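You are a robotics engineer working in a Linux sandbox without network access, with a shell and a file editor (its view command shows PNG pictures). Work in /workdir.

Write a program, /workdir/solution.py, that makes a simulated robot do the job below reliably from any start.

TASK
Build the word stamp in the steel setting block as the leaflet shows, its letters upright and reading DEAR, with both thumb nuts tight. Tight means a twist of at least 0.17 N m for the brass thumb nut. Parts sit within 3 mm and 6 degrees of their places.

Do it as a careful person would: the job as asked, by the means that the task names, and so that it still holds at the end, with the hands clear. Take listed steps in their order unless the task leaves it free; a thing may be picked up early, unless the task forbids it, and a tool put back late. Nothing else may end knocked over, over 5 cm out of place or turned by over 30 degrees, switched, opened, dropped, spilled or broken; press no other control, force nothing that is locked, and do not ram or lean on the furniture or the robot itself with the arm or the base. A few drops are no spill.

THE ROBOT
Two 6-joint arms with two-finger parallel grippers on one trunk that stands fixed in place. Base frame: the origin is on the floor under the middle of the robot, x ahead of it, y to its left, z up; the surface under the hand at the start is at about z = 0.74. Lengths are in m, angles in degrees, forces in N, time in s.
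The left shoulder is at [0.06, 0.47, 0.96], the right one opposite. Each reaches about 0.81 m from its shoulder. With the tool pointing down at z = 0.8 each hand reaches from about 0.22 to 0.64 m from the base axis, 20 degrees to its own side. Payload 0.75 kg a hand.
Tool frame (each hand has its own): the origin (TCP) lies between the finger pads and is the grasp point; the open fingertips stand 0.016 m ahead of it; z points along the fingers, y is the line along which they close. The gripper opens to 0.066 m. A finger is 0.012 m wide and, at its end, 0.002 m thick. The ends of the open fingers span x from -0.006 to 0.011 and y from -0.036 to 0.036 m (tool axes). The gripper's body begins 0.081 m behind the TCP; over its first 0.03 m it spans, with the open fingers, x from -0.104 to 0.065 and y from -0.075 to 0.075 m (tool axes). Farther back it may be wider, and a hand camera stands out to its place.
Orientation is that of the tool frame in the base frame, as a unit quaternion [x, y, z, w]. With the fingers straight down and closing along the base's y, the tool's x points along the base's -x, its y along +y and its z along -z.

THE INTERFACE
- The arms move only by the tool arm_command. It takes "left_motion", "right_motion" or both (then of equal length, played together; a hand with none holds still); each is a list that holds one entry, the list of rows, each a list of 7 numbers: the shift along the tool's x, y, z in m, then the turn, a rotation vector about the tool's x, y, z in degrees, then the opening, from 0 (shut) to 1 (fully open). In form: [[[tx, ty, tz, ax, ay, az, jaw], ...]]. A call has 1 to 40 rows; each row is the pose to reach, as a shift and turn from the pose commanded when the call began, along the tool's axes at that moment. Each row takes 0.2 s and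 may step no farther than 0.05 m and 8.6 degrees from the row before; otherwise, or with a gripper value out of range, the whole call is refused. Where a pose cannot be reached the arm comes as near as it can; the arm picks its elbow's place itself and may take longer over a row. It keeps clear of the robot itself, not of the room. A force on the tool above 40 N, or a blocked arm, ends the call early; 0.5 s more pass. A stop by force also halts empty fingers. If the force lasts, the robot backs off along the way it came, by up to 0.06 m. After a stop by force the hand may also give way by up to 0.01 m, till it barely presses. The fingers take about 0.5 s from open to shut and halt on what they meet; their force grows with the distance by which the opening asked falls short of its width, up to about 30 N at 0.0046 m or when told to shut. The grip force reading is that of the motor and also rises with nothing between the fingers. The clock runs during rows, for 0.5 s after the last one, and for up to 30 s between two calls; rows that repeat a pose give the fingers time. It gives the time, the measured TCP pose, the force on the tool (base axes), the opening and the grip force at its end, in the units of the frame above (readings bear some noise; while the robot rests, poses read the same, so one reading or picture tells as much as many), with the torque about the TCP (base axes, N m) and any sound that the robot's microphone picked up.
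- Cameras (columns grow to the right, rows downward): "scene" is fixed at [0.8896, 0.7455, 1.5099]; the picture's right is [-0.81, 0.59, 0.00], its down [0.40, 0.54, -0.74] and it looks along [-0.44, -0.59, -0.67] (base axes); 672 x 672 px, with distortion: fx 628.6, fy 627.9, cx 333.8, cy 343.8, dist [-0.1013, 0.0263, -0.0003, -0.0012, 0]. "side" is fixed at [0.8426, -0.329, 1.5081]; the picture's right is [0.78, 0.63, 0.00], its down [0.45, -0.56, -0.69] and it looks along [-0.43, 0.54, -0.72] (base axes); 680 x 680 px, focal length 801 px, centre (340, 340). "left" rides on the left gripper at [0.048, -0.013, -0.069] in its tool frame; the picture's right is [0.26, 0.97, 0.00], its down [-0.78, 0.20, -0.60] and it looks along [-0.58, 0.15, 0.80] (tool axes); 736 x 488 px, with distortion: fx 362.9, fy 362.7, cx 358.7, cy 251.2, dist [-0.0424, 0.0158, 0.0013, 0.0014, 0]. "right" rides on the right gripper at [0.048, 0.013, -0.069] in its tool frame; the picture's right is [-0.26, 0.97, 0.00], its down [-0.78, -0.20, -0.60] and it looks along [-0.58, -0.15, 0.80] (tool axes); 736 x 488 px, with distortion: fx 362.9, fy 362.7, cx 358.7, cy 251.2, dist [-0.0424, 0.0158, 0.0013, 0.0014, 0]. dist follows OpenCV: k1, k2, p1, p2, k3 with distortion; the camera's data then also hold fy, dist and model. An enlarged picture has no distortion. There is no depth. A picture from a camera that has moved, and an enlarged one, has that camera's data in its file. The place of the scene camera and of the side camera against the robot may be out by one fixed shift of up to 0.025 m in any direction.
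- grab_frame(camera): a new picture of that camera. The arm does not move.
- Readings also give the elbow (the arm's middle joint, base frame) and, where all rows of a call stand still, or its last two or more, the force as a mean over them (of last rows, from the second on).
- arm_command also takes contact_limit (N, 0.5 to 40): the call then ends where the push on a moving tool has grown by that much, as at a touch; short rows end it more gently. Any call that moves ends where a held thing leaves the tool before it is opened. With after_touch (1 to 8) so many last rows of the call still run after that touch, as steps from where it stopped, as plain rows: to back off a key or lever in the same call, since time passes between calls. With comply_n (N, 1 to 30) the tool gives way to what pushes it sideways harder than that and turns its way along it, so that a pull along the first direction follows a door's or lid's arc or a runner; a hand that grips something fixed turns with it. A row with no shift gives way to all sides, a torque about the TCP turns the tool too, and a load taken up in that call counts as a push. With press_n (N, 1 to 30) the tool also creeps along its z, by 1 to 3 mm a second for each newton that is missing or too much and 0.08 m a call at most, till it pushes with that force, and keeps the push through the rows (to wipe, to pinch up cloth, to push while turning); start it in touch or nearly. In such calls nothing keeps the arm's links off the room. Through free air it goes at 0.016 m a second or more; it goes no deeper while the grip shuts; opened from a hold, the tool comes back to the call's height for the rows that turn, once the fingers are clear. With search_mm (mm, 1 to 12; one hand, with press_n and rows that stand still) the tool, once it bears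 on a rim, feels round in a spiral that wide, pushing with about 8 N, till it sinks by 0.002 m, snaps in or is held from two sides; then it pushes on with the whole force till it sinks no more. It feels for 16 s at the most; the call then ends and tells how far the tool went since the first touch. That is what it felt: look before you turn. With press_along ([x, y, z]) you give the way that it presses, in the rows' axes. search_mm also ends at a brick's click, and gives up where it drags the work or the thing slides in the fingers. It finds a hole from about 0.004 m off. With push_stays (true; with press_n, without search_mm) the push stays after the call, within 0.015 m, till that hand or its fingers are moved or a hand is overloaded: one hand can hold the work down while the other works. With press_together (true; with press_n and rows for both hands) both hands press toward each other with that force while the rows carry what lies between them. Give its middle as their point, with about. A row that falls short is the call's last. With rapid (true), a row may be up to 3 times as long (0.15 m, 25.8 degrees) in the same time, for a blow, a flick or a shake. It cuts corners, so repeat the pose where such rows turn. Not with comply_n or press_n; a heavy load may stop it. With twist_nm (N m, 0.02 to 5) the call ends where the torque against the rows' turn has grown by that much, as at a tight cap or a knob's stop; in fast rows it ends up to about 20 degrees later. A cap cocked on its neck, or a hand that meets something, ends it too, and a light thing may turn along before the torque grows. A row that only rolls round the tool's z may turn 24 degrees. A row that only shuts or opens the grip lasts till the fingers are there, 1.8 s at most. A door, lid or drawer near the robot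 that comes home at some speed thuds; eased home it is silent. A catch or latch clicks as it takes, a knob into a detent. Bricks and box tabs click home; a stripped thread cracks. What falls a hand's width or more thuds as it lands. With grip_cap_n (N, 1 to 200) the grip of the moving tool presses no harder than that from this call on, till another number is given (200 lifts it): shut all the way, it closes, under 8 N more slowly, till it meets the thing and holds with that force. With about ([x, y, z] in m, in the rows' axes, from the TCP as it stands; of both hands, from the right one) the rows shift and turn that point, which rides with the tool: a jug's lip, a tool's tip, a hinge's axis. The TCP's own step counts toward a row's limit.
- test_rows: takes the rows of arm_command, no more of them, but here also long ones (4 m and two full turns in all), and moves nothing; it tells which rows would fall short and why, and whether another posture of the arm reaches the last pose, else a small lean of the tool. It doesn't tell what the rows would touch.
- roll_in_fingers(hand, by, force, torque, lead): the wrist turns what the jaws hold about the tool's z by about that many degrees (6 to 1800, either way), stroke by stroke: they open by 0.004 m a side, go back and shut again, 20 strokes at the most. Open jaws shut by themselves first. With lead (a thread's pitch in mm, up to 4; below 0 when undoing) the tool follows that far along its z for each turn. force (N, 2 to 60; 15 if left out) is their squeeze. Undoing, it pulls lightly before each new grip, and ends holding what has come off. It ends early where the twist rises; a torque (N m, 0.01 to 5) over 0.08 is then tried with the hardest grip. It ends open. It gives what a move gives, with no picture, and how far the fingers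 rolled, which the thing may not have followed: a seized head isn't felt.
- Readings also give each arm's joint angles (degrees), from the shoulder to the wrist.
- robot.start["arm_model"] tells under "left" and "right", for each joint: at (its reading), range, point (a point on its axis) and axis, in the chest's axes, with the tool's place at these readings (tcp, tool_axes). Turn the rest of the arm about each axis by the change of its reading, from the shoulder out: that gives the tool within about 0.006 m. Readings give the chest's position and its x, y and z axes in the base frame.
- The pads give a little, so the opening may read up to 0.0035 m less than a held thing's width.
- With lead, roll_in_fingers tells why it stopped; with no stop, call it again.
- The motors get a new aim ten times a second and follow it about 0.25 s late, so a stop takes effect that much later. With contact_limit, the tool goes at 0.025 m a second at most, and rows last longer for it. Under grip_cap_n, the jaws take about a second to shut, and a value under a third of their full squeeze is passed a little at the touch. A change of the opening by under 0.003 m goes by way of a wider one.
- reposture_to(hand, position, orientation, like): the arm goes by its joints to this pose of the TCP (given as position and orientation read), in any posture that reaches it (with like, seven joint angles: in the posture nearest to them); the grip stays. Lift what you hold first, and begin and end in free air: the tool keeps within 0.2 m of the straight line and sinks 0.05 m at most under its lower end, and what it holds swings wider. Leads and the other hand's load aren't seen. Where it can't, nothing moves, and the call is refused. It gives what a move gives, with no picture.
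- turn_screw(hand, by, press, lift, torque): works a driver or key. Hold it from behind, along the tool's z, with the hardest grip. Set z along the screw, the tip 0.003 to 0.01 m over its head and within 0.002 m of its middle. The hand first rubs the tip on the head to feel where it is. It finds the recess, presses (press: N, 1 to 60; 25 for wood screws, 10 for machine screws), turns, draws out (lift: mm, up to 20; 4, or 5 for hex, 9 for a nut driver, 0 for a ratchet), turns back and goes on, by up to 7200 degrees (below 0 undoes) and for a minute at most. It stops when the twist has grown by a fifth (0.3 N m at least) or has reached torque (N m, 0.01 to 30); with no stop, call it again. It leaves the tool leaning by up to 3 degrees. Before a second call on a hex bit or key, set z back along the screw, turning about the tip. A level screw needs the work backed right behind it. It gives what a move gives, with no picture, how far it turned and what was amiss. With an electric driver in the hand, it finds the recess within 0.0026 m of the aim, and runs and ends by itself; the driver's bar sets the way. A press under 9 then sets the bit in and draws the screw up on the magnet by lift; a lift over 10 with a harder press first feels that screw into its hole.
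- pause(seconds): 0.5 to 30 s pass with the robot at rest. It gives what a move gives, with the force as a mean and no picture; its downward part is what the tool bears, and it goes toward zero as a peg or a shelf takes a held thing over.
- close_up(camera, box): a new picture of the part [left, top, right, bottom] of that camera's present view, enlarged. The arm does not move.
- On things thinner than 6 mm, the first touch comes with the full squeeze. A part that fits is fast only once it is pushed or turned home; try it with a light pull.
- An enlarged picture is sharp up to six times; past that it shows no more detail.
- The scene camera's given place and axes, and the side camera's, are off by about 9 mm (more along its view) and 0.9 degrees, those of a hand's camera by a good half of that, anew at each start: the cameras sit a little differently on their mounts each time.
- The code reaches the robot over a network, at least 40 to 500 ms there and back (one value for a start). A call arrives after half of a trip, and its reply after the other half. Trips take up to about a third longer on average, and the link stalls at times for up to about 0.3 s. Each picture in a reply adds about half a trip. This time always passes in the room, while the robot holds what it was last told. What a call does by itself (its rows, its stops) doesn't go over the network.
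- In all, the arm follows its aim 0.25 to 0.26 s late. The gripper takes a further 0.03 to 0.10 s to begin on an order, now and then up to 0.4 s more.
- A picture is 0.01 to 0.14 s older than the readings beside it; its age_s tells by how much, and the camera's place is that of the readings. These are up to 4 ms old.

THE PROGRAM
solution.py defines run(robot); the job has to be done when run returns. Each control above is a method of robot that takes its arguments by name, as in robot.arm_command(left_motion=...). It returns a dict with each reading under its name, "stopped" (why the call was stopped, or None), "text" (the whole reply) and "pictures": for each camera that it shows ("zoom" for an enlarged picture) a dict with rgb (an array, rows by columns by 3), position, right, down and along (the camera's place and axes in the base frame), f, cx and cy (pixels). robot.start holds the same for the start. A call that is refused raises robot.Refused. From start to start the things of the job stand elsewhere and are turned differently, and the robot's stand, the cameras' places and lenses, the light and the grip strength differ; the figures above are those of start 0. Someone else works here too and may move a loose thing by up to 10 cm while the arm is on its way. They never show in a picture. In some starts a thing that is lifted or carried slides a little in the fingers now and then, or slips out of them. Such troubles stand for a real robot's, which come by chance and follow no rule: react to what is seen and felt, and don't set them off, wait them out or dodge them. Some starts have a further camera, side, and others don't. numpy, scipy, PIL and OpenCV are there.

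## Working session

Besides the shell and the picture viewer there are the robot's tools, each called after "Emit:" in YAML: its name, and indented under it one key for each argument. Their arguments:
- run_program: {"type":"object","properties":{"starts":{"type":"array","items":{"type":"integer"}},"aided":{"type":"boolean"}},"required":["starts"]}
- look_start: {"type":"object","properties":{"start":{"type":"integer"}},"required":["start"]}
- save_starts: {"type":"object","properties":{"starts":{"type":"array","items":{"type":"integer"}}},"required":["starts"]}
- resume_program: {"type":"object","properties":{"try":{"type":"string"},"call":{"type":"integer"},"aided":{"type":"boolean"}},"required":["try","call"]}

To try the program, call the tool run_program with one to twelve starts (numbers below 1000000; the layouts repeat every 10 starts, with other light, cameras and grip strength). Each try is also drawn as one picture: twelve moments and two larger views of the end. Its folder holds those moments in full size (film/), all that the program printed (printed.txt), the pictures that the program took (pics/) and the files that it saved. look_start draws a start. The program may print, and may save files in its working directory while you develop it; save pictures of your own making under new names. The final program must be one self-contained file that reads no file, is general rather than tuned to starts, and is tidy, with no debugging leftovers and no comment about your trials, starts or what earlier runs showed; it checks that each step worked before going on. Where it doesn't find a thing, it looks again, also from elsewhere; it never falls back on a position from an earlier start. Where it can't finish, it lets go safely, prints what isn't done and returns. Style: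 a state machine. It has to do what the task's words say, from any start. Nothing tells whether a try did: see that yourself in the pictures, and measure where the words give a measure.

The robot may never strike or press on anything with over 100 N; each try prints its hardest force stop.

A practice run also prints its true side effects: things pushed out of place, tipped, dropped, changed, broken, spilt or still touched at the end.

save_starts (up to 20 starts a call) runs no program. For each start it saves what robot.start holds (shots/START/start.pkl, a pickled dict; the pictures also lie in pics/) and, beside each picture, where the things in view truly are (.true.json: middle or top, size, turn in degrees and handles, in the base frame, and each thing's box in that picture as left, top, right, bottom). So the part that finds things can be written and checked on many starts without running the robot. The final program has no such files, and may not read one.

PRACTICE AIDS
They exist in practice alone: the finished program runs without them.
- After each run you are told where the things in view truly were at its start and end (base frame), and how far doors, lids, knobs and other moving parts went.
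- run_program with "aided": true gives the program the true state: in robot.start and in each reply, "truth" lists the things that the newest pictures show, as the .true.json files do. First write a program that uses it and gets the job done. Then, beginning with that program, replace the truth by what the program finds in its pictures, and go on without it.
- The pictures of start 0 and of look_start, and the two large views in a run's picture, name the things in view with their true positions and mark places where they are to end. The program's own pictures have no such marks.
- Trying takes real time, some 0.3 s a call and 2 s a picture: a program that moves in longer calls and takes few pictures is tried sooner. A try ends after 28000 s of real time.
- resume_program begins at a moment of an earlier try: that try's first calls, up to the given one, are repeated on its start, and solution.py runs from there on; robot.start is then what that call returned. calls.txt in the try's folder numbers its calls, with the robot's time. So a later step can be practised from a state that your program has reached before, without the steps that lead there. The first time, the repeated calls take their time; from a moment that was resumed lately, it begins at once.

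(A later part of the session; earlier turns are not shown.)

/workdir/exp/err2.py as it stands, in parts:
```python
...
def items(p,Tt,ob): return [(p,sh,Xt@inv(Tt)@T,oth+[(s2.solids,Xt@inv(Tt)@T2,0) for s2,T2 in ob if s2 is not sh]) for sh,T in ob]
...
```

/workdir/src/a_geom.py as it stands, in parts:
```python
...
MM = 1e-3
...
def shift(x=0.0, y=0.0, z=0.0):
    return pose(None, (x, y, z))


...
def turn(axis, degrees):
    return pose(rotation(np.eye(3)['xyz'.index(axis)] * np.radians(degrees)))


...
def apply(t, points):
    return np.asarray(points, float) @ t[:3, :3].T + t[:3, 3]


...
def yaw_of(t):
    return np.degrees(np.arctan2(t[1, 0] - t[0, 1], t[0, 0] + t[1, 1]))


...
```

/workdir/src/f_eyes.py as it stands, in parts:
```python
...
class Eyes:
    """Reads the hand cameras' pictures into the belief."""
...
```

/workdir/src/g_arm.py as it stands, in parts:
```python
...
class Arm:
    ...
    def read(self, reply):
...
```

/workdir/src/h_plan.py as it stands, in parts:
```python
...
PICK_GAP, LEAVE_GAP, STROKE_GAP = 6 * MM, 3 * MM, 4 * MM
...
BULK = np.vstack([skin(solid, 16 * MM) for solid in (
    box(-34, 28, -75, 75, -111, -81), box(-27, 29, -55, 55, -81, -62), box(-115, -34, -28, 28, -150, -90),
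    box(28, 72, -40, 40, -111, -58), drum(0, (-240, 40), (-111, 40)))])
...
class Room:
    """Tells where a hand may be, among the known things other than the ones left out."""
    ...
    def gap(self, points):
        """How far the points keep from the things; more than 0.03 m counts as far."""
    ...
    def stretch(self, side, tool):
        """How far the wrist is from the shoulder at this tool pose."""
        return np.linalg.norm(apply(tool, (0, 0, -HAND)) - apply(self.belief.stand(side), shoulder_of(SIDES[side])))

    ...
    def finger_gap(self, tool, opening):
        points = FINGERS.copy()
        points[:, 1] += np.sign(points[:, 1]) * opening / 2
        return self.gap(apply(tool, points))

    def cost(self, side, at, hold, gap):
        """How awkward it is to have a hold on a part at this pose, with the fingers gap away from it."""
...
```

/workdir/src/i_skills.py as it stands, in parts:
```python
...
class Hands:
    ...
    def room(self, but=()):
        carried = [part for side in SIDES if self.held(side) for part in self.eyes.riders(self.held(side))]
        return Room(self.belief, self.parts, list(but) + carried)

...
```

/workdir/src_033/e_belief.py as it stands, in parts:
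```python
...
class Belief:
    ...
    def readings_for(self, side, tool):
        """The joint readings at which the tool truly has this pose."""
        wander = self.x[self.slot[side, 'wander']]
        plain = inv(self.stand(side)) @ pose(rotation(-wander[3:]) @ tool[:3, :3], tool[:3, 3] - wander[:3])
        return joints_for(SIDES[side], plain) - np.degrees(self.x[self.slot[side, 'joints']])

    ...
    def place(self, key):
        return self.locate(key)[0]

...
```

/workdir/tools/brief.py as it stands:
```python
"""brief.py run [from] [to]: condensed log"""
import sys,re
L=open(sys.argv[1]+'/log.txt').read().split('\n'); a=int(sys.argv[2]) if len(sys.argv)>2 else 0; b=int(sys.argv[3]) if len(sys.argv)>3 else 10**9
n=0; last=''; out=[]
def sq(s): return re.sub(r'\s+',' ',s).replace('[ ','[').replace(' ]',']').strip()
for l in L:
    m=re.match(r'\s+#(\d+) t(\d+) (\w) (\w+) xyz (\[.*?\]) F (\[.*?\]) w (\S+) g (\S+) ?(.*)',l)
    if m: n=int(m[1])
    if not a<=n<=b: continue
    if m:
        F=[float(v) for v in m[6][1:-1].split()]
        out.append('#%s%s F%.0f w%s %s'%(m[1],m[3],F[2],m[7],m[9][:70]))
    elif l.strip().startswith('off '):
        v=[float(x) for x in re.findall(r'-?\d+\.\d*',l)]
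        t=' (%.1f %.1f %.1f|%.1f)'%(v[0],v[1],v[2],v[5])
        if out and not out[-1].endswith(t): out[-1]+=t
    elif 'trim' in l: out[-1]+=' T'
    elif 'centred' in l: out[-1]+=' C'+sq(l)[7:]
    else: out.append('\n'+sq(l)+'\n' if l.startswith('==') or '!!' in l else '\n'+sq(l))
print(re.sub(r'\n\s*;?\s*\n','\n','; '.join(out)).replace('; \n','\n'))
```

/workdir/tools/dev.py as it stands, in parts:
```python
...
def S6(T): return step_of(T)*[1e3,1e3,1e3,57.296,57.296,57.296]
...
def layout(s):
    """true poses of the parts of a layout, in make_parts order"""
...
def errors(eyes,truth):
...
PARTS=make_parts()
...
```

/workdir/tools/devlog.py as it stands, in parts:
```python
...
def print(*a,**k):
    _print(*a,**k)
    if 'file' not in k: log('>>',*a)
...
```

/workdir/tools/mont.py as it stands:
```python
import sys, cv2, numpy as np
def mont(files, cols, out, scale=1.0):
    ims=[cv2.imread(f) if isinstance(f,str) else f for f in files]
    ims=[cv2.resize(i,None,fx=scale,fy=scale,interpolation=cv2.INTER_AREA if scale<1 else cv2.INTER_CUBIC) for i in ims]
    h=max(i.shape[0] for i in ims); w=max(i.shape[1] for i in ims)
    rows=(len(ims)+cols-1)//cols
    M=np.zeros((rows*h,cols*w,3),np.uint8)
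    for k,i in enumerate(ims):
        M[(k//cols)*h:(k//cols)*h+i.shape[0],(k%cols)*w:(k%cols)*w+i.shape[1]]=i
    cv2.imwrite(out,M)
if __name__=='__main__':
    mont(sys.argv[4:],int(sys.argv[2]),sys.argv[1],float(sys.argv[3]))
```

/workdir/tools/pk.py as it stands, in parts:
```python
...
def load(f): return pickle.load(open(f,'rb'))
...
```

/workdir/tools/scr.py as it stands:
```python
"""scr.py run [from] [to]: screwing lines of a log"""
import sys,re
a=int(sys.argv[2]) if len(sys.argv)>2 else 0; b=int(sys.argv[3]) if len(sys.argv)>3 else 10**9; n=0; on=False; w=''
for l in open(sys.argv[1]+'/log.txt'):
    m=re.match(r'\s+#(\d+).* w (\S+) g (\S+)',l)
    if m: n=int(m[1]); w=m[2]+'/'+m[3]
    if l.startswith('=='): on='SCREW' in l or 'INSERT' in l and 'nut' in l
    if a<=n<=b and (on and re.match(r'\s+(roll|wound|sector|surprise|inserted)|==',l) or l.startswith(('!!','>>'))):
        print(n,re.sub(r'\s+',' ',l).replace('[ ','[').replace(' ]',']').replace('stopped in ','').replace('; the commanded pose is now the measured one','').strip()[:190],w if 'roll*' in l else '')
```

View /tmp/m.png

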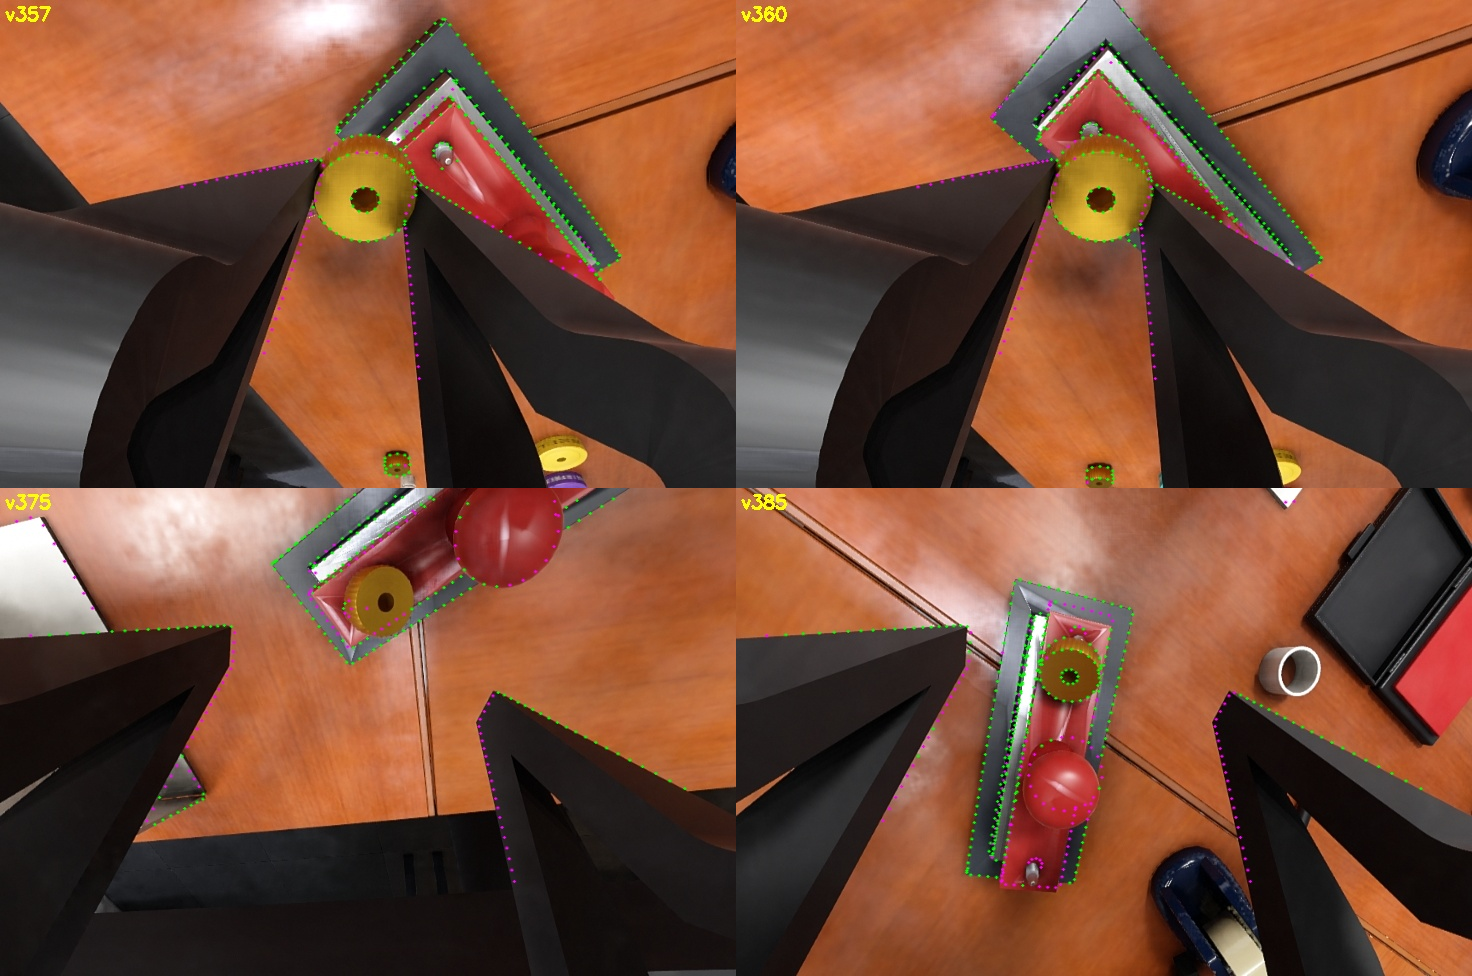

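```bash
cd /workdir && python tools/brief.py runs/040_start120 255 400 | cut -c1-1500 | grep -v "^haul" | head -100
```

```text
#255l F-0 w29.8 ; #256l F-3 w29.8 ; #257l F-2 w65.8 
== VERIFY letter R at 257 cpu 70
look v258 left
sight setting block ok 0.78,0.74/0.58 moved [0.03 -0.08 0.25 -0.04 -0.04 0.01]
-> setting block on table [466.35 121.06 0.05 0.05 -0.2 79.04] chi 1
sight frame ok 0.93,0.92/0.59 moved [-0.06 -0.38 -0.37 -0.23 -0.54 0.03]
-> frame on setting block [0.86 0.28 10. -0.21 -0.43 179.94] chi 7
sight letter R ok 0.84,0.75/0.72 moved [0.38 -2.04 0.76 -0.75 -0.98 -0.26]
-> letter R on frame [32.33 -0.45 -2.76 -0.34 -0.47 -0.21] chi 7
== CHOOSE letter R at 258 cpu 71
sits frame True setting block [0.86 0.29 10.01 -0.21 -0.46 179.93]
sits letter R True frame [32.33 -0.45 -2.76 -0.34 -0.47 -0.21]
>> The letter R is put in place.
move letter R left hold [3.2 0. 35.5 0. 0.] -> frame [32.25 0. -3.1 0. 0. 0.]
== CHOOSE letter R at 258 cpu 71
sits frame True setting block [0.86 0.29 10.01 -0.21 -0.46 179.93]
sits handle False table [497.26 -56.08 -0.09 -0.1 0.01 16.96]
move handle right hold [-18.99 0. 18.52 0. 10.] -> table [380. 20. 0. 0. 0. 120.]
== PICK handle at 258 cpu 72
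; #259l F-2 w65.8 ; #260r F0 w66.0 
look v261 right
sight handle ok 0.88,0.70/0.74 moved [-0.3 0.07 0.58 0.28 0.1 0.01]
-> handle on table [496.84 -56.66 -0.09 -0.09 0.02 16.78] chi 2; #262r F1 w39.9 
look v263 right
sight handle ok 0.71,0.47/0.90 moved [0.32 0.07 0.34 -0.1 -0.28 0.08]
-> handle on table [496.83 -56.71 -0.07 -0.12 0.01 16.8] chi 7; #264r F2 w39.9  (0.1 0.5 -4.6|0.3) T; #265r F1 w39.9  (-2.3 -1.4 -5.7|-0.1) T; #266r F1 w39.9  (-1.4 -0.6 -4.1|0.2); #267r F1 w39.9  (-1.3 -0.4 -3.9|0.2); #268r F2 w39.9  (-1.0 -0.3 -1.9|0.2); #269r F1 w27.1 
== SET_DOWN handle at 269 cpu 74
; #270r F0 w27.1 
look v271 right
sight handle ok 0.74,0.73/0.76 moved [-0.04 0.03 -0.49 0.75 -0.34 0.13]
-> handle on right [-14.02 0.06 23.55 -0.08 -170.44 1.08] chi 2; #272r F1 w27.1  (1.6 0.3 -4.2|-0.2); #273r F1 w27.1  (1.4 0.3 -0.9|-0.2); #274r F6 w27.1  (1.1 0.3 0.1|-0.1); #275r F9 w27.1  (1.1 0.0 0.2|-0.2); #276r F9 w35.0 ; #277r F-3 w34.1 ; #278r F-2 w65.8 
== CHOOSE handle at 278 cpu 76
sits frame True setting block [0.86 0.29 10.01 -0.21 -0.45 179.93]
sits handle False table [378.94 19.98 0. 0. 0. 120.22]
move handle left hold [16.8 0. 18.5 180. 0.] -> frame [0. 0. 27.9 0. 0. 0.]
== PICK handle at 278 cpu 76
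; #279r F-2 w65.8 ; #280l F1 w65.8 
look v281 left
surprise frame 21
sight handle ok 0.81,0.73/0.93 moved [-0.11 0.44 -0.21 0.09 0.07 -0.46]
-> handle on table [378.66 19.79 -0.02 0. 0.03 119.78] chi 1; #282l F2 w39.9 
look v283 left
sight handle ok 0.77,0.73/0.98 moved [-0.08 0.04 0.11 0.46 -0.16 -0.02]
-> handle on table [378.66 19.78 -0.01 0.07 0.11 119.78] chi 9; #284l F2 w39.9  (0.3 0.7 -7.2|-0.0) T; #285l F1 w39.9  (-2.1 2.9 -6.2|0.2) T; #286l F1 w39.9  (-2.2 3.0 -5.9|0.3) T; #287l F1 w39.9  (-1.2 1.9 -5.1|0.2); #288l F1 w39.9  (-0.6 1.3 -4.4|0.2); #289l F1 w39.9  (-0.1 0.3 -2.5|0.2); #290l F2 w39.9  (-0.2 0.3 -2.3|0.2); #291l F2 w39.9  (0.0 0.2 -1.8|0.2); #292l F2 w27.2 
== INSERT handle at 292 cpu 79
; #293l F-2 w27.3 
look v294 left
sight handle ok 0.61,0.48/0.89 moved [-1.77 0.04 4.59 -1.23 11.74 -1.07]
surprise handle 145
-> handle on left [-18.5 -0.04 15.16 177.75 1.65 18.93] chi 10
sight letter R NO 0.22,0.21/0.49 moved [-0.07 -2.49 -0.18 0.15 -0.07 -0.09]
sight setting block ok 0.86,0.85/0.29 moved [0.26 -0.51 0.09 -0.03 0.18 -0.]
-> setting block on table [466.66 120.65 0.07 0.04 -0.2 78.86] chi 7
sight frame ok 0.68,0.61/0.31 moved [2.77 0.01 -0.51 3.59 2.86 0.94]
surprise frame 274
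-> frame on setting block [-1.87 0.25 9.4 4.64 -5.22 -179.01] chi 6; #295l F-2 w27.3 ; #296l F1 w27.3 
look v297 left
sight handle ok 0.61,0.61/0.88 moved [0.28 0.11 1.33 -0.47 0.9 -0.01]
surprise handle 40
-> handle on left [-17.92 -0.15 13.9 177.13 1.61 20.29] chi 0 (0.3 -1.4 -11.8|0.1) T; #298l F0 w27.3  (-3.7 3.5 -11.2|-0.1) T; #299l F1 w27.3  (-0.7 3.1 -10.4|0.1) T; #300l F1 w27.3  (-2.4 2.2 -10.1|0.2) (-2.4 2.2 -32.2|0.2); #301l F1 w27.3  (-2.0 1.9 -31.4|0.0); #302l F1 w27.3  (-1.1 1.1 -29.6|0.1); #303l F1 w27.3  (-1.1 1.0 -27.7|0.1); #304l F2 w27.3  (-1.1 1.0 -27.5|0.1); #305l F3 w27.1  (-0.9 0.8 -25.3|0.3); #306l F3 w27.1  (-0.5 -0.2 -23.5|0.0); #307l F3 w27.1  (-0.2 -0.5 -22.0|0.0); #308l F3 w27.1  (-0.8 0.5 -21.8|0.0); #309l F3 w27.0  (-0.3 -0.7 -19.2|0.5); #310l F5 w27.0  (-0.6 -0.6 -18.3|0.5); #311l F7 w27.0  (-1.4 0.6 -17.6|0.2)
look v312 left
sight handle ok 0.74,0.60/0.88 moved [-0.69 -0.1 1.81 2.87 6.63 1.21]
surprise handle 1991
-> handle on left [-18.19 -0.11 11.99 -176.03 -0.39 -30.54] chi 3
inserted False 19.1; #313l F1 w27.0 
look v314 left
sight handle ok 0.74,0.65/0.89 moved [-0.17 -0.03 0.07 0.39 0.56 0.04]
-> handle on left [-18.24 -0.09 11.9 -175.78 -0.43 -30.94] chi 18 (1.4 -1.9 -10.3|0.5) T; #315l F0 w27.0  (-4.2 2.5 -9.7|-0.1) T; #316l F1 w27.0  (-2.3 2.2 -8.4|0.0) T; #317l F-0 w27.0  (-0.0 1.0 -8.0|0.2) T; #318l F-0 w27.0  (-1.7 1.6 -29.9|-0.1); #319l F1 w27.0  (-1.4 1.6 -29.8|-0.1); #320l F1 w27.0  (-1.5 1.6 -28.5|-0.0); #321l F2 w27.0  (-1.1 1.6 -27.1|-0.0); #322l F3 w27.0  (-1.2 1.6 -27.1|-0.2); #323l F3 w27.0  (-1.3 1.7 -26.2|0.1); #324l F3 w27.0  (-0.5 0.6 -23.7|0.1); #325l F3 w27.0  (-0.3 0.6 -22.8|0.1); #326l F4 w27.0  (-0.8 1.0 -21.6|0.2); #327l F4 w27.0  (-0.4 0.6 -19.9|-0.0); #328l F5 w27.0  (-0.1 0.2 -17.9|0.1); #329l F7 w27.0  (-0.8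 1.1 -17.5|-0.1); #330l F10 w27.0  (-1.2 2.3 -17.0|-0.6)
look v331 left
sight handle ok 0.73,0.59/0.79 moved [-0.61 0.28 3.06 1.96 8.39 -0.54]
surprise handle 3700
-> handle on left [-17.77 -0.29 8.82 -171.25 -1.59 -43.28] chi 5
inserted False 19.5; #332l F1 w27.0 
look v333 left
sight handle ok 0.74,0.67/0.80 moved [-0.03 -0.04 0.09 0.03 0.37 -0.12]
-> handle on left [-17.77 -0.26 8.77 -171.18 -1.67 -43.57] chi 5 (-0.1 -1.5 -8.1|-0.1) T; #334l F0 w27.0  (-3.9 3.1 -8.4|0.0) T; #335l F0 w27.0  (-2.1 1.5 -7.3|-0.1) (-2.1 1.5 -29.4|-0.1); #336l F1 w27.0  (-1.2 1.2 -28.7|-0.1); #337l F1 w27.0  (-0.9 1.1 -28.2|-0.0); #338l F1 w27.0  (-0.7 0.6 -26.1|-0.1); #339l F3 w27.0  (-0.1 0.3 -24.8|0.2); #340l F3 w27.0  (0.9 -0.8 -23.1|0.2); #341l F4 w27.0  (0.8 -0.9 -22.5|0.2); #342l F4 w27.0  (0.6 -1.2 -20.2|0.1); #343l F4 w27.1  (0.6 -1.0 -18.7|-0.1); #344l F6 w27.1  (0.4 -0.9 -18.6|-0.2); #345l F9 w27.1  (-0.2 0.1 -18.4|-0.3)
look v346 left
sight handle ok 0.70,0.62/0.73 moved [-0.13 0.1 1.82 -0.35 6.6 -0.48]
surprise handle 1893
-> handle on left [-17.01 -0.25 7.11 -168.75 -1.96 -53.49] chi 3
inserted False 19.7; #347l F1 w27.0 
look v348 left
sight handle ok 0.72,0.50/0.74 moved [-0.48 0.01 0.4 -0.18 -0.01 0.13]
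-> handle on left [-17.08 -0.25 6.78 -168.78 -1.82 -53.52] chi 13 (0.7 -2.0 -9.1|0.7) T; #349l F0 w27.0  (-3.4 2.5 -9.8|0.3) T; #350l F0 w27.0  (-1.3 0.3 -7.9|-0.0) T; #351l F-1 w27.0  (-2.4 1.9 -8.2|0.2) T; #352l F1 w27.0  (-1.8 1.4 -30.0|-0.3); #353l F1 w27.0  (-1.7 1.6 -29.9|-0.3); #354l F1 w27.0  (-1.3 1.6 -29.3|-0.3); #355l F1 w27.0  (-0.8 1.2 -27.7|-0.2); #356l F2 w27.0  (-0.4 0.6 -25.3|-0.2); #357l F3 w27.0  (-0.3 0.6 -24.0|-0.1); #358l F4 w27.0  (-0.3 0.7 -23.8|-0.0); #359l F4 w27.0  (0.1 0.6 -22.2|-0.1); #360l F4 w27.0  (0.1 0.8 -22.2|-0.1); #361l F4 w27.0  (0.2 0.5 -21.0|-0.1); #362l F3 w27.0  (1.4 -0.4 -17.7|-0.7); #363l F6 w27.0  (1.7 0.0 -17.2|-0.9); #364l F9 w27.0  (1.7 1.5 -14.7|-1.1); #365l F8 w27.0 ; #366l F8 w27.0 
look v367 left
sight handle ok 0.67,0.54/0.74 moved [0.27 -0.14 -0.51 -1.83 -4.91 0.4]
surprise handle 1182
-> handle on left [-17.15 -0.14 7.36 -172.55 -0.58 -46.68] chi 1
inserted False 9.4
!! TROUBLE the handle does not go in
>> insert: the handle does not go in
== RECOVER handle at 367 cpu 90
; #368l F-4 w27.0 ; #369l F-0 w27.0 
== SURVEY handle at 369 cpu 90
== CHOOSE handle at 369 cpu 90
sits frame False setting block [-0.36 -0.5 9.14 10.23 -7.85 -177.86]
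sits frame False setting block [-0.36 -0.5 9.14 10.23 -7.85 -177.86]
move frame left hold [-18.8 0. 22.5 0. 0.] -> setting block [0. 0. 10. 0. 0. 0.]
== PICK frame at 369 cpu 91
; #370l F-0 w27.0 ; #371l F2 w27.0 
```

```bash
cd /workdir && python tools/mont.py /tmp/m.png 2 1.0 runs/040_start120/v283.jpg runs/040_start120/v294.jpg runs/040_start120/v312.jpg runs/040_start120/v346.jpg
```

```text
(no output)
```

View /tmp/m.png

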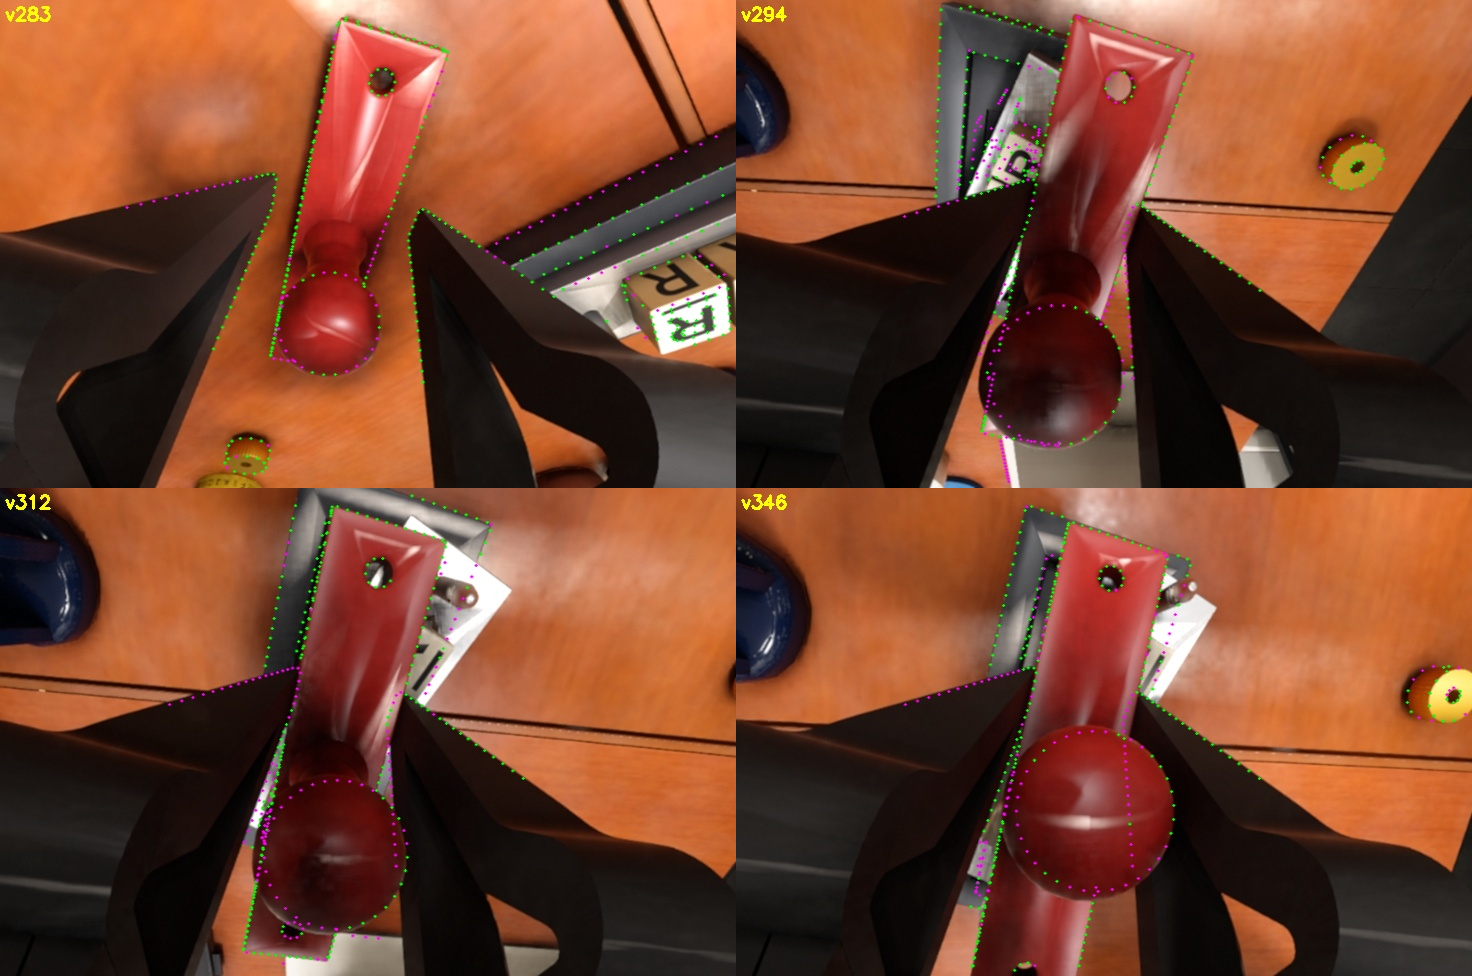

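```bash
cd /workdir && cat tools/dev.py; ls runs/040_start111 | head -80 | tr '\n' ' '; grep -n "sits letter R" runs/040_start111/log.txt | head -2
```

```text
import sys,json,pickle,glob,time,os
sys.path.insert(0,'/workdir/tools')
from mont import mont
for f in sorted(glob.glob('/workdir/src/[a-z]_*.py')): exec(compile(open(f).read(),f,'exec'))
np.set_printoptions(precision=2,suppress=True,linewidth=170)
def loadpic(base):
    d=json.load(open(base+'.json')); d['rgb']=cv2.imread(base+'.png')[:,:,::-1]; return Picture(d)
def loadpk(f):
    d=pickle.load(open(f,'rb')); return Picture(d['pic']),d['r']
def truepose(x,y,yaw,z=0.74): return shift(x,y,z)@turn('z',yaw)
def draw(pic,items,scale=1,others=(),img=None):
    im=cv2.resize(pic.rgb[:,:,::-1].astype(np.uint8),None,fx=scale,fy=scale,interpolation=cv2.INTER_CUBIC) if img is None else img
    im=np.ascontiguousarray(im)
    for shape,place in items:
        e=Edges(pic,shape,place,others,3,piece_px=7)
        if not e.count: continue
        g,w=e.match(np.zeros(e.count),1.0)
        for p,ww in zip(e.origin,w):
            cv2.circle(im,tuple(int(round(v*16)) for v in (p+.5)*scale-.5),16,(0,255,0) if ww>0.15 else (255,0,255),-1,cv2.LINE_AA,4)
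    return im
def overlay(eyes,scale=1):
    B=eyes.belief; im=draw(eyes.picture,[(eyes.fingers,B.between(eyes.camera,eyes.side)[0])],scale)
    for p in eyes.parts:
        if B.knows(p): im=draw(eyes.picture,[(p.look.shape,B.between(eyes.camera,p)[0])],scale,eyes.screens(B,[p]),im)
    return im
def P6(v): return pose_of(np.r_[np.array(v[:3])*MM,np.radians(v[3:6])])
def S6(T): return step_of(T)*[1e3,1e3,1e3,57.296,57.296,57.296]
def toolof(r,side): return pose(Rotation.from_quat(r[side+'_orientation']).as_matrix(),r[side+'_position'])
NAMES={'steel setting block':0,'letter frame':1,'red stamp handle':2,'letter block':3,'brass thumb nut':7,'stamp leaflet':9}
def layout(s):
    """true poses of the parts of a layout, in make_parts order"""
    best={}
    for st in (s%10,s%10+10):
        for f in sorted(glob.glob(f'/workdir/shots/{st}/pics/*.true.json')):
            T=json.load(open(f))['things']
            for n,i in NAMES.items():
                L=[truepose(*t['centre'][:2],t['yaw']) for t in T if t['name']==n]
                if len(L)>len(best.get(i,[])): best[i]=L
    return [t for i in sorted(best) for t in best[i]]
def errors(eyes,truth):
    out=[]
    for i,p in enumerate(eyes.parts):
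        if not eyes.belief.knows(p): out.append('--'); continue
        if i>=len(truth): out.append('(%.3f,%.3f,%.0f)'%(*eyes.belief.place(p)[:2,3],yaw_of(eyes.belief.place(p)))); continue
        T=eyes.belief.place(p); c=[truth[7],truth[8]] if i in(7,8) else [truth[i]]
        t=min(c,key=lambda t:np.linalg.norm((t-T)[:3,3])); d=(T-t)[:3,3]*1e3
        out.append('%.1f,%.1f,%.0f'%(d[0],d[1],wrap(yaw_of(T)-yaw_of(t),p.look.period)))
    return ' | '.join(out)
PARTS=make_parts()
def restore(run,n):
    """Eyes as they were just after look n of a run (before tracking)"""
    d=pickle.load(open(f'{run}/v{n:03d}.pkl','rb')); ix=lambda k:PARTS[k] if isinstance(k,int) else k
    E=Eyes(PARTS,{}); B=E.belief; B.x,B.cov,B.joints=d['x'],d['cov'],d['joints']
    B.support={ix(k):ix(v) for k,v in d['support'].items()}; B.base={ix(k):v for k,v in d['base'].items()}
    f=sorted((x for x in glob.glob(f'{run}/pics/*.json') if '/000_' not in x and 'true' not in x),key=lambda x:int(os.path.basename(x).split('_')[0]))[looks(run).index(n)]
    E.show(d['side'],loadpic(f[:-5]),B.joints[d['side']],d['opening']); E.bare=np.unpackbits(d['bare'])[:E.bare.size].reshape(E.bare.shape)>0
    E.truth=d['truth']; return E
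def looks(run): return sorted(int(os.path.basename(f)[1:-4]) for f in glob.glob(run+'/v*.pkl'))
calls.txt film film.png follow.txt log.txt pics printed.txt s000_RISE.pkl s004_SURVEY.pkl s008_CHOOSE.pkl s008_PICK.pkl s020_INSERT.pkl s041_VERIFY.pkl s042_CHOOSE.pkl s042_PICK.pkl s053_INSERT.pkl s077_VERIFY.pkl s078_CHOOSE.pkl s078_PICK.pkl s088_INSERT.pkl s108_VERIFY.pkl s109_CHOOSE.pkl s109_PICK.pkl s119_SET_DOWN.pkl s128_CHOOSE.pkl s128_PICK.pkl s137_INSERT.pkl s162_VERIFY.pkl s163_CHOOSE.pkl s163_RECOVER.pkl s166_CHOOSE.pkl s166_RECOVER.pkl s166_SURVEY.pkl s169_CHOOSE.pkl s169_RECOVER.pkl s169_SURVEY.pkl s172_CHOOSE.pkl s172_RECOVER.pkl s172_SURVEY.pkl s175_CHOOSE.pkl s175_RECOVER.pkl s175_SURVEY.pkl s178_CHOOSE.pkl s178_RECOVER.pkl s178_SURVEY.pkl s181_CHOOSE.pkl s181_RETREAT.pkl s181_SURVEY.pkl solution.py v006.jpg v006.pkl v008.jpg v008.pkl v010.jpg v010.pkl v012.jpg v012.pkl v022.jpg v022.pkl v025.jpg v025.pkl v042.jpg v042.pkl v045.jpg v045.pkl v047.jpg v047.pkl v056.jpg v056.pkl v059.jpg v059.pkl v078.jpg v078.pkl v080.jpg v080.pkl v082.jpg v082.pkl v090.jpg v090.pkl v093.jpg 426:      sits letter R False table [448.19 295.93   0.05  -0.     0.02 -19.15]
436:      sits letter R False table [448.19 295.93   0.05  -0.     0.02 -19.15]
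```

```bash
cd /workdir && ls runs/040_start111/*.png runs/040_start111/film | head -30; ls shots | head -30; ls shots/1
```

```text
runs/040_start111/film.png

runs/040_start111/film:
00_0s.png
01_32s.png
02_53s.png
03_70s.png
04_93s.png
05_120s.png
06_152s.png
07_185s.png
08_217s.png
09_259s.png
10_305s.png
11_357s.png
0
1
10
11
12
13
14
15
16
17
18
19
2
3
4
5
6
7
8
9
pics
start.pkl
```

View /workdir/runs/040_start111/film.png

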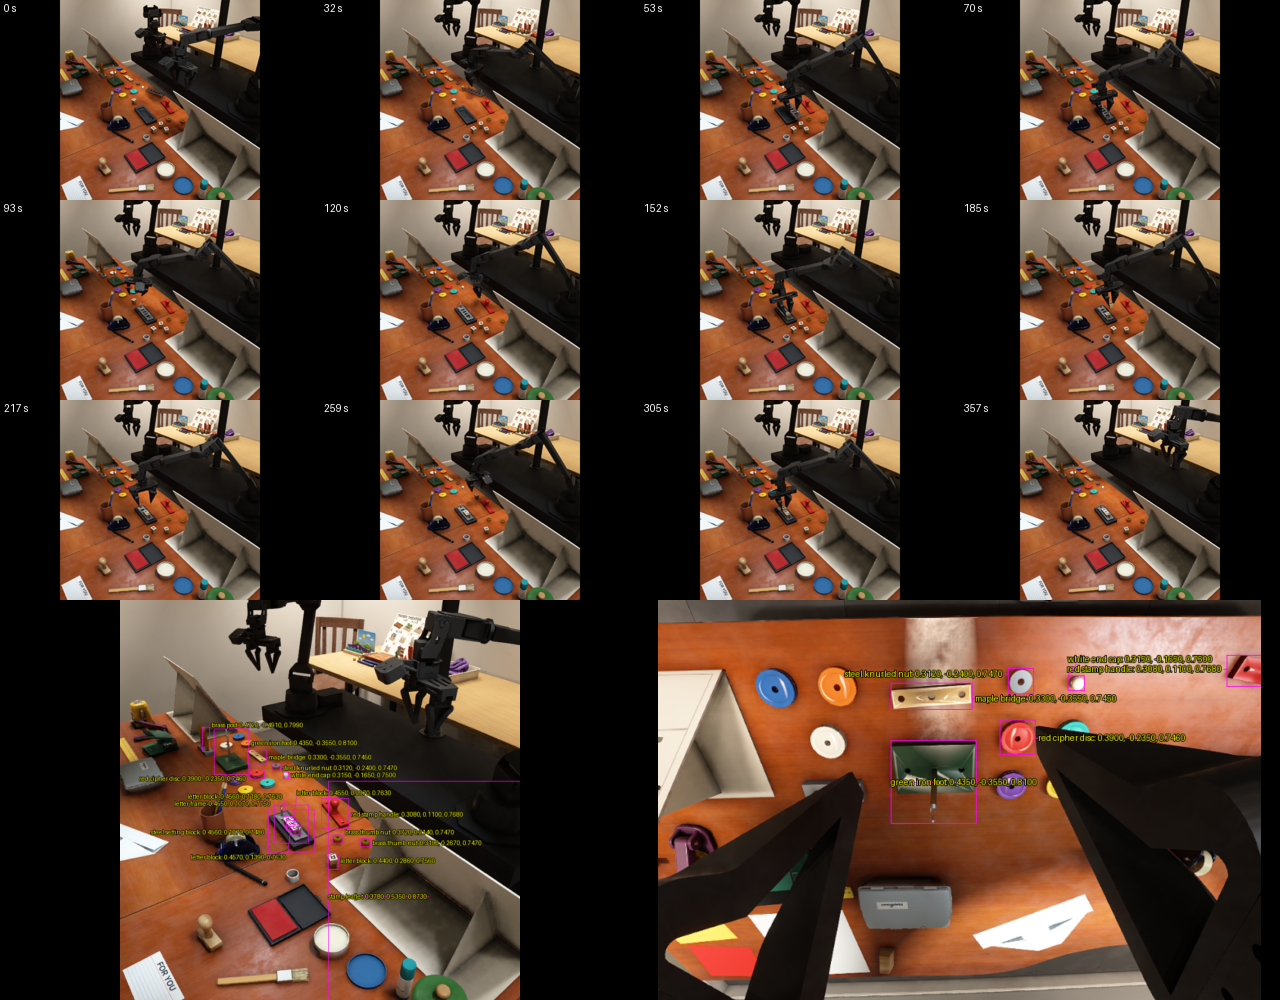

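```bash
cd /workdir && cat >> tools/dev.py <<'E'
def load_state(run,name):
    """(eyes, dump) at the start of a state"""
    d=pickle.load(open(f'{run}/{name}.pkl','rb')); ix=lambda k:PARTS[k] if isinstance(k,int) else k
    E=Eyes(PARTS,{}); B=E.belief; B.x,B.cov,B.joints=d['x'],d['cov'],d['joints']
    B.support={ix(k):ix(v) for k,v in d['support'].items()}; B.base={ix(k):v for k,v in d['base'].items()}
    E.bare=np.unpackbits(d['bare'])[:E.bare.size].reshape(E.bare.shape)>0
    return E,d
E
cat > /tmp/t.py <<'E'
exec(open('/workdir/tools/dev.py').read())
for run in ('runs/040_start111',):
    E,d=load_state(run,'s163_CHOOSE'); B=E.belief
    print(errors(E,layout(1)))
    print([ (S6(t)[[0,1,5]]) for t in layout(1)])
    part=PARTS[6]; room=Room(B,PARTS,[part]); place=B.place(part)
    for h in part.holds:
        tool=place@h.tool; bulk=apply(tool,BULK); q=B.readings_for('left',tool)
        print('%.0f %.0f'%(yaw_of(h.tool@turn('y',180)),np.degrees(np.arcsin(h.tool[2,0]))),'far %.3f'%room.stretch('left',tool),'gap %.1f'%(room.gap(bulk)*1e3),'fg %.1f'%(room.finger_gap(shift(z=2.5*MM)@tool,h.width+12*MM)*1e3),q.round(0),room.cost('left',place,h,PICK_GAP))
E
python /tmp/t.py
```

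```text
10.3,9.0,1 | 185.5,183.0,-22 | 9.4,7.3,1 | 17.0,184.8,154 | 26.5,-110.5,-66 | -26.1,-141.6,81 | 8.2,9.9,-0 | 8.7,8.4,-0 | 8.2,8.3,0 | 6.3,-1.2,0
[array([456., 107., -94.]), array([280., -66., -71.]), array([ 308.,  110., -100.]), array([450., -36., 113.]), array([439., 238., -27.]), array([ 490.,  248., -174.]), array([440., 286., -19.]), array([319., 267., -33.]), array([372., 214., -50.]), array([378., 535., -88.])]
0 -0 far 0.430 gap -28.6 fg -15.4 [ 24.  32. 101.   4.  48.   1.] inf
0 -10 far 0.393 gap -39.0 fg -19.9 [ 24.  28. 111.   2.  33.   3.] inf
0 10 far 0.466 gap -21.2 fg -11.6 [23. 38. 91.  5. 62.  1.] inf
0 -20 far 0.358 gap -54.7 fg -23.9 [ 25.  25. 119.  -3.  17.   9.] inf
0 20 far 0.502 gap -15.8 fg -7.6 [23. 45. 80.  5. 77.  0.] inf
0 -30 far 0.325 gap -58.2 fg -27.5 [ 25.  24. 127. -99.   4. 105.] inf
0 30 far 0.535 gap -10.0 fg -3.6 [23. 52. 68.  6. 91.  0.] inf
0 -40 far 0.296 gap -58.7 fg -30.3 [  26.   25.  133. -162.   20.  169.] inf
0 40 far 0.566 gap -3.9 fg 0.6 [ 23.  62.  53.   6. 106.   0.] inf
90 -0 far 0.427 gap -26.2 fg -7.6 [ 23.  32. 102.   4.  47.  91.] inf
90 -10 far 0.431 gap -26.7 fg 2.3 [ 28.  33. 101.  -9.  50. 105.] inf
90 10 far 0.425 gap -39.1 fg -19.1 [ 19.  32. 102.  18.  47.  76.] inf
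90 -20 far 0.438 gap -23.4 fg 12.7 [ 33.  35.  99. -21.  55. 117.] inf
90 20 far 0.427 gap -50.4 fg -29.4 [ 14.  34. 102.  31.  50.  63.] inf
90 -30 far 0.448 gap -21.9 fg 23.4 [ 37.  38.  96. -29.  61. 125.] inf
90 30 far 0.431 gap -58.8 fg -38.1 [  9.  37. 101.  41.  56.  52.] inf
90 -40 far 0.459 gap 2.6 fg 24.0 [ 41.  42.  93. -36.  69. 132.] inf
90 40 far 0.438 gap -69.0 fg -45.1 [ 6. 40. 99. 49. 62. 43.] inf
180 -0 far 0.424 gap -34.9 fg -17.0 [  24.   32.  103.    4.   47. -178.] inf
180 -10 far 0.460 gap -22.3 fg -13.1 [  23.   37.   93.    5.   61. -179.] inf
180 10 far 0.387 gap -50.5 fg -21.4 [  24.   27.  112.    2.   32. -177.] inf
180 -20 far 0.496 gap -12.9 fg -9.1 [  23.   43.   82.    5.   76. -180.] inf
180 20 far 0.352 gap -57.8 fg -25.4 [  25.   25.  121.   -4.   16. -170.] inf
180 -30 far 0.529 gap -8.4 fg -4.9 [  23.   51.   70.    6.   90. -180.] inf
180 30 far 0.319 gap -55.4 fg -28.8 [  26.   24.  128. -118.    5.  -56.] inf
180 -40 far 0.560 gap 1.1 fg -0.8 [  23.   60.   56.    6.  105. -180.] inf
180 40 far 0.292 gap -56.6 fg -31.6 [  26.   26.  134. -163.   21.  -10.] inf
-90 -0 far 0.427 gap -42.4 fg -3.5 [ 24.  32. 102.   4.  47. -88.] inf
-90 -10 far 0.425 gap -41.5 fg -15.0 [  19.   32.  102.   18.   47. -103.] inf
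-90 10 far 0.432 gap -30.1 fg 6.3 [ 29.  33. 101.  -9.  50. -74.] inf
-90 -20 far 0.426 gap -43.0 fg -25.5 [  15.   33.  102.   31.   50. -116.] inf
-90 20 far 0.440 gap -16.3 fg 16.6 [ 34.  35.  99. -20.  55. -63.] inf
-90 -30 far 0.430 gap -54.2 fg -34.6 [  10.   36.  101.   41.   56. -128.] inf
-90 30 far 0.450 gap -1.4 fg 22.8 [ 38.  39.  96. -29.  61. -54.] inf
-90 -40 far 0.437 gap -62.1 fg -42.0 [   6.   40.   99.   50.   62. -136.] inf
-90 40 far 0.461 gap 14.3 fg 22.7 [ 41.  43.  92. -36.  69. -48.] inf
```

```bash
cd /workdir && python tools/brief.py runs/040_start117 372 470 | cut -c1-700 | grep -v "^haul\|^->\|^sits" | head -70; python tools/scr.py runs/040_start113 | tail -62 | cut -c1-170
```

```text
#372r F-1 w12.2 ; #373r F-3 w12.2 ; #374r F-3 w66.1 ; #375r F0 w66.1 
== SURVEY second nut at 375 cpu 89
; #376r F-1 w66.1 
look v377 right
find second nut False
find second nut False
find second nut False
find second nut False; #378r F-0 w66.1 
look v379 right
find second nut False
find second nut False
find second nut False
find second nut False; #380r F-2 w66.1 
look v381 right
find second nut False
find second nut False
find second nut False
find second nut False; #382r F1 w66.1 ; #383r F-0 w66.1 
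look v384 right
find second nut False
find second nut False
find second nut False
find second nut False; #385r F-2 w66.1 
look v386 right
find second nut False
find second nut False
find second nut False
find second nut False; #387r F1 w66.1 ; #388r F2 w66.1 ; #389l F-2 w65.7 
look v390 left
find second nut False
find second nut False
find second nut False
find second nut False; #391l F-2 w65.7 
look v392 left
find second nut False
find second nut False
find second nut False
find second nut False; #393l F-0 w65.7 
look v394 left
find second nut False
find second nut False
find second nut False
find second nut False; #395l F1 w65.7 
look v396 left
find second nut False
find second nut False
find second nut False
find second nut False; #397l F2 w65.7 ; #398r F-2 w66.1 
look v399 right
find second nut True 0.72,0.63 table [319.01 -86.33 0. -0. -0. -0.]
== CHOOSE second nut at 399 cpu 114
move second nut right hold [-2.83 1.63 24.06 150. 0.94] -> frame [-54. 0. 37.6 0. 0. -45.]
== PICK second nut at 399 cpu 115
; #400r F1 w66.1 
look v401 right
sight second nut NO 0.32,0.25/1.00 moved [5.25 -13.39 -0.01 -0.03 -0.01 -0.01]
find second nut False
!! TROUBLE the second nut is not where it was
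>> pick: the second nut is not where it was
== RECOVER second nut at 401 cpu 116
; #402r F1 w66.1 ; #403r F-3 w66.1 ; #404r F-3 w66.1 
== SURVEY second nut at 404 cpu 117
; #405r F-1 w66.1 
look v406 right
find second nut False
find second nut False
find second nut False
find second nut False; #407r F-0 w66.1 
look v408 right
find second nut False
398 !! TROUBLE the fingers do not come to rest round the first nut 
398 >> screw: the fingers do not come to rest round the first nut 
401 == SCREW first nut at 401 cpu 113 
410 sector [-169.07 160.93] 
412 roll q5 -169 twist -0.003 T -0.009 Fz -1 h 7.1 lvl 7.1 astray [-1.7 -1.3 1.6] lag [-1.71 -0.19] 
412 wound h 6.95 gap 5.86 handle frame [0.4 0.07 29.19 0.66 -0.21 0.1] block [455.06 11.66 69.74] 
415 roll* q5 161 twist 0.021 T 0.085 Fz -0 h 6.9 lvl 5.9 astray [-2.3 -1. 1.8] lag [-1.5 -0.29] 23.3/33
417 roll q5 -169 twist -0.002 T -0.018 Fz -1 h 6.0 lvl 6.0 astray [-0.5 -2.1 1.1] lag [-1.46 -0.11] 
417 wound h 5.95 gap 4.90 handle frame [0.38 0.05 29.17 0.63 -0.23 0.06] block [455.07 11.65 69.74] 
420 roll* q5 161 twist 0.037 T 0.001 Fz -0 h 6.0 lvl 4.9 astray [-0.6 -0.6 0.7] lag [-1.26 -0.06] 23.3/33
422 roll q5 -169 twist -0.024 T 0.042 Fz -0 h 5.0 lvl 5.0 astray [-1.8 -2.8 1.9] lag [-1.28 -0.05] 
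424 roll q5 -119 twist 0.010 T 0.041 Fz 1 h 5.0 lvl 5.0 astray [-2.5 -0.4 1.7] lag [-1.31 0.1] 
425 roll q5 -169 twist 0.001 T -0.024 Fz -1 h 5.0 lvl 5.0 astray [-2.4 -1.9 2.4] lag [-1.25 -0.06] 
425 wound h 4.95 gap 3.94 handle frame [0.35 0.01 29.16 0.58 -0.26 0.02] block [455.09 11.63 69.75] 
428 roll* q5 160 twist 0.069 T 0.063 Fz 0 h 5.0 lvl 5.0 astray [-1. -0.5 2.] lag [-1.06 -0.26] 23.3/33
430 roll q5 -169 twist -0.021 T 0.002 Fz 0 h 4.0 lvl 4.0 astray [-2.2 -2.4 2.9] lag [-1.15 0.32] 
430 wound h 4.22 gap 3.20 handle frame [0.34 0.01 29.16 0.59 -0.27 0.01] block [455.1 11.61 69.75] 
433 roll* q5 161 twist 0.053 T 0.055 Fz -0 h 4.2 lvl 2.1 astray [-1.9 -1. -0.] lag [-0.92 -0.29] 23.4/32
435 roll q5 -169 twist 0.013 T -0.018 Fz 0 h 3.3 lvl 3.3 astray [-2.2 -1.8 1.2] lag [-1.03 -0.11] 
435 wound h 3.45 gap 2.44 handle frame [0.33 0. 29.17 0.6 -0.28 0.] block [455.12 11.59 69.75] 
438 roll* q5 160 twist 0.065 T 0.062 Fz 1 h 3.4 lvl 1.5 astray [-2.2 -0.9 0.1] lag [-1.03 0.05] 23.2/33
440 roll q5 -169 twist -0.026 T -0.003 Fz -1 h 2.5 lvl 2.5 astray [-2.5 -3.2 0.4] lag [-1.14 -0.18] 
442 roll q5 -120 twist 0.049 T 0.005 Fz -0 h 2.3 lvl 2.3 astray [-3.3 -1.4 0.9] lag [-1.13 -0.22] 
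443 roll q5 -169 twist -0.057 T -0.018 Fz 0 h 2.3 lvl 2.3 astray [-2.4 -4. 0.9] lag [-1.03 -0.33] 
445 roll q5 -120 twist 0.050 T 0.001 Fz 0 h 2.3 lvl 2.3 astray [-3.7 -0.7 2.3] lag [-1.04 -0.] 
446 roll q5 -169 twist -0.024 T -0.005 Fz -0 h 2.3 lvl 2.3 astray [-3.2 -3.8 2.2] lag [-1.08 0.13] 
448 roll q5 -119 twist 0.007 T 0.041 Fz 0 h 2.4 lvl 2.4 astray [-3.9 -0.5 2.6] lag [-1.09 0.04] 
449 roll q5 -169 twist -0.000 T 0.018 Fz 0 h 2.4 lvl 2.4 astray [-2.6 -3.1 2.1] lag [-1.09 0.06] 
451 roll q5 -120 twist 0.030 T -0.016 Fz 1 h 2.4 lvl 2.4 astray [-4.5 0.2 1.9] lag [-1.24 0.12] 
452 roll q5 -169 twist -0.028 T 0.004 Fz 1 h 2.4 lvl 2.4 astray [-1.7 -3.4 2.] lag [-1.24 0.11] 
454 roll q5 -119 twist -0.003 T 0.033 Fz 1 h 2.4 lvl 2.4 astray [-4.5 -0.6 2.4] lag [-1.17 0.1] 
455 roll q5 -169 twist -0.019 T -0.025 Fz 1 h 2.4 lvl 2.4 astray [-2. -2.9 -0.] lag [-1.1 -0.48] 
457 roll q5 -120 twist 0.031 T 0.031 Fz -1 h 2.5 lvl 2.5 astray [-2.8 -1.2 1.] lag [-1.32 0.05] 
457 !! TROUBLE the fingers do not come to rest round the first nut 
457 >> screw: the fingers do not come to rest round the first nut 
460 == SCREW first nut at 460 cpu 131 
461 surprise setting block 28 
463 surprise setting block 47 
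463 surprise frame 51 
471 sector [-160.53 159.47] 
473 roll q5 -161 twist 0.007 T -0.021 Fz 0 h 2.6 lvl 2.6 astray [-0.7 -2. -3.3] lag [-0.86 -0.03] 
473 wound h 2.98 gap 1.83 handle frame [0.17 0.05 29.22 0.53 -0.18 -0.01] block [455.25 13.16 70.06] 
476 roll* q5 159 twist 0.008 T 0.029 Fz 0 h 3.0 lvl -2.9 astray [-1.1 -0.6 -4.2] lag [-1.06 -0.17] 24.0/34
478 roll q5 -161 twist -0.003 T -0.023 Fz -1 h 2.1 lvl 2.1 astray [-1.4 -1.9 1.2] lag [-1.18 -0.54] 
478 wound h 2.29 gap 1.13 handle frame [0.15 0.04 29.23 0.54 -0.19 -0.] block [455.25 12.99 70.06] 
481 roll* q5 136 twist -0.000 T -0.015 Fz -0 h 2.3 lvl 1.4 astray [12.9 -8.9 0.4] lag [-0.32 -0.12] row 20 (right hand): the held thing left the tool 0.3/26
481 !! TROUBLE the hand was pushed off the first nut 
481 >> screw: the hand was pushed off the first nut 
485 == SCREW first nut at 485 cpu 137 
486 surprise setting block 170 
492 sector [-159.22 160.78] 
494 roll q5 -159 twist -0.040 T 0.006 Fz -1 h 2.0 lvl 2.0 astray [-1.4 -0.7 1.2] lag [-1.62 -0.54] 
494 wound h 2.09 gap 0.80 handle frame [0.19 -0.01 29.35 0.56 -0.18 -0.] block [457.08 17.07 70.23] 
497 roll* q5 133 twist -0.000 T 0.006 Fz 0 h 2.1 lvl 0.6 astray [12.2 -8.6 1.1] lag [-0.33 -0.12] row 20 (right hand): the held thing left the tool 0.0/26
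497 !! TROUBLE the hand was pushed off the first nut 
497 >> screw: the hand was pushed off the first nut 
498 >> Not done: the first nut is not run down. 
498 >> Not done: the second nut is not put in place. 
498 >> Not done: the second nut is not run down. 
498 >> Not done: the second nut is not made snug. 
498 >> Not done: the first nut is not tightened. 
498 >> Not done: the second nut is not tightened. 
```

```bash
cd /workdir && python tools/brief.py runs/040_start117 355 373 | cut -c1-700 | grep -v "^haul\|^->\|^sits" | tail -12; python tools/mont.py /tmp/m.png 2 1.0 runs/040_start117/v377.jpg runs/040_start117/v379.jpg runs/040_start117/v399.jpg runs/040_start117/v401.jpg
```

```text
== PICK second nut at 356 cpu 86
; #357l F-2 w65.7 ; #358r F1 w65.8 
look v359 right
sight second nut ok 0.82,0.75/1.00 moved [-0.46 0.07 -0.01 -0.04 0.03 0.04]
look v361 right
sight second nut ok 0.85,0.84/1.00 moved [-0.25 -0.04 0.15 -0.06 -0.06 -0.03]
== INSERT second nut at 370 cpu 88
; #371r F-0 w0.2 stopped in row 10 (right hand): the held thing left the tool; the comm
!! TROUBLE the right arm was stopped: stopped in row 10 (right hand): the held thing left the tool; the commanded pose is now the measured one
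>> insert: the right arm was stopped: stopped in row 10 (right hand): the held thing left the tool; the commanded pose is now the measured one
== RECOVER second nut at 371 cpu 89
; #372r F-1 w12.2 ; #373r F-3 w12.2 
```

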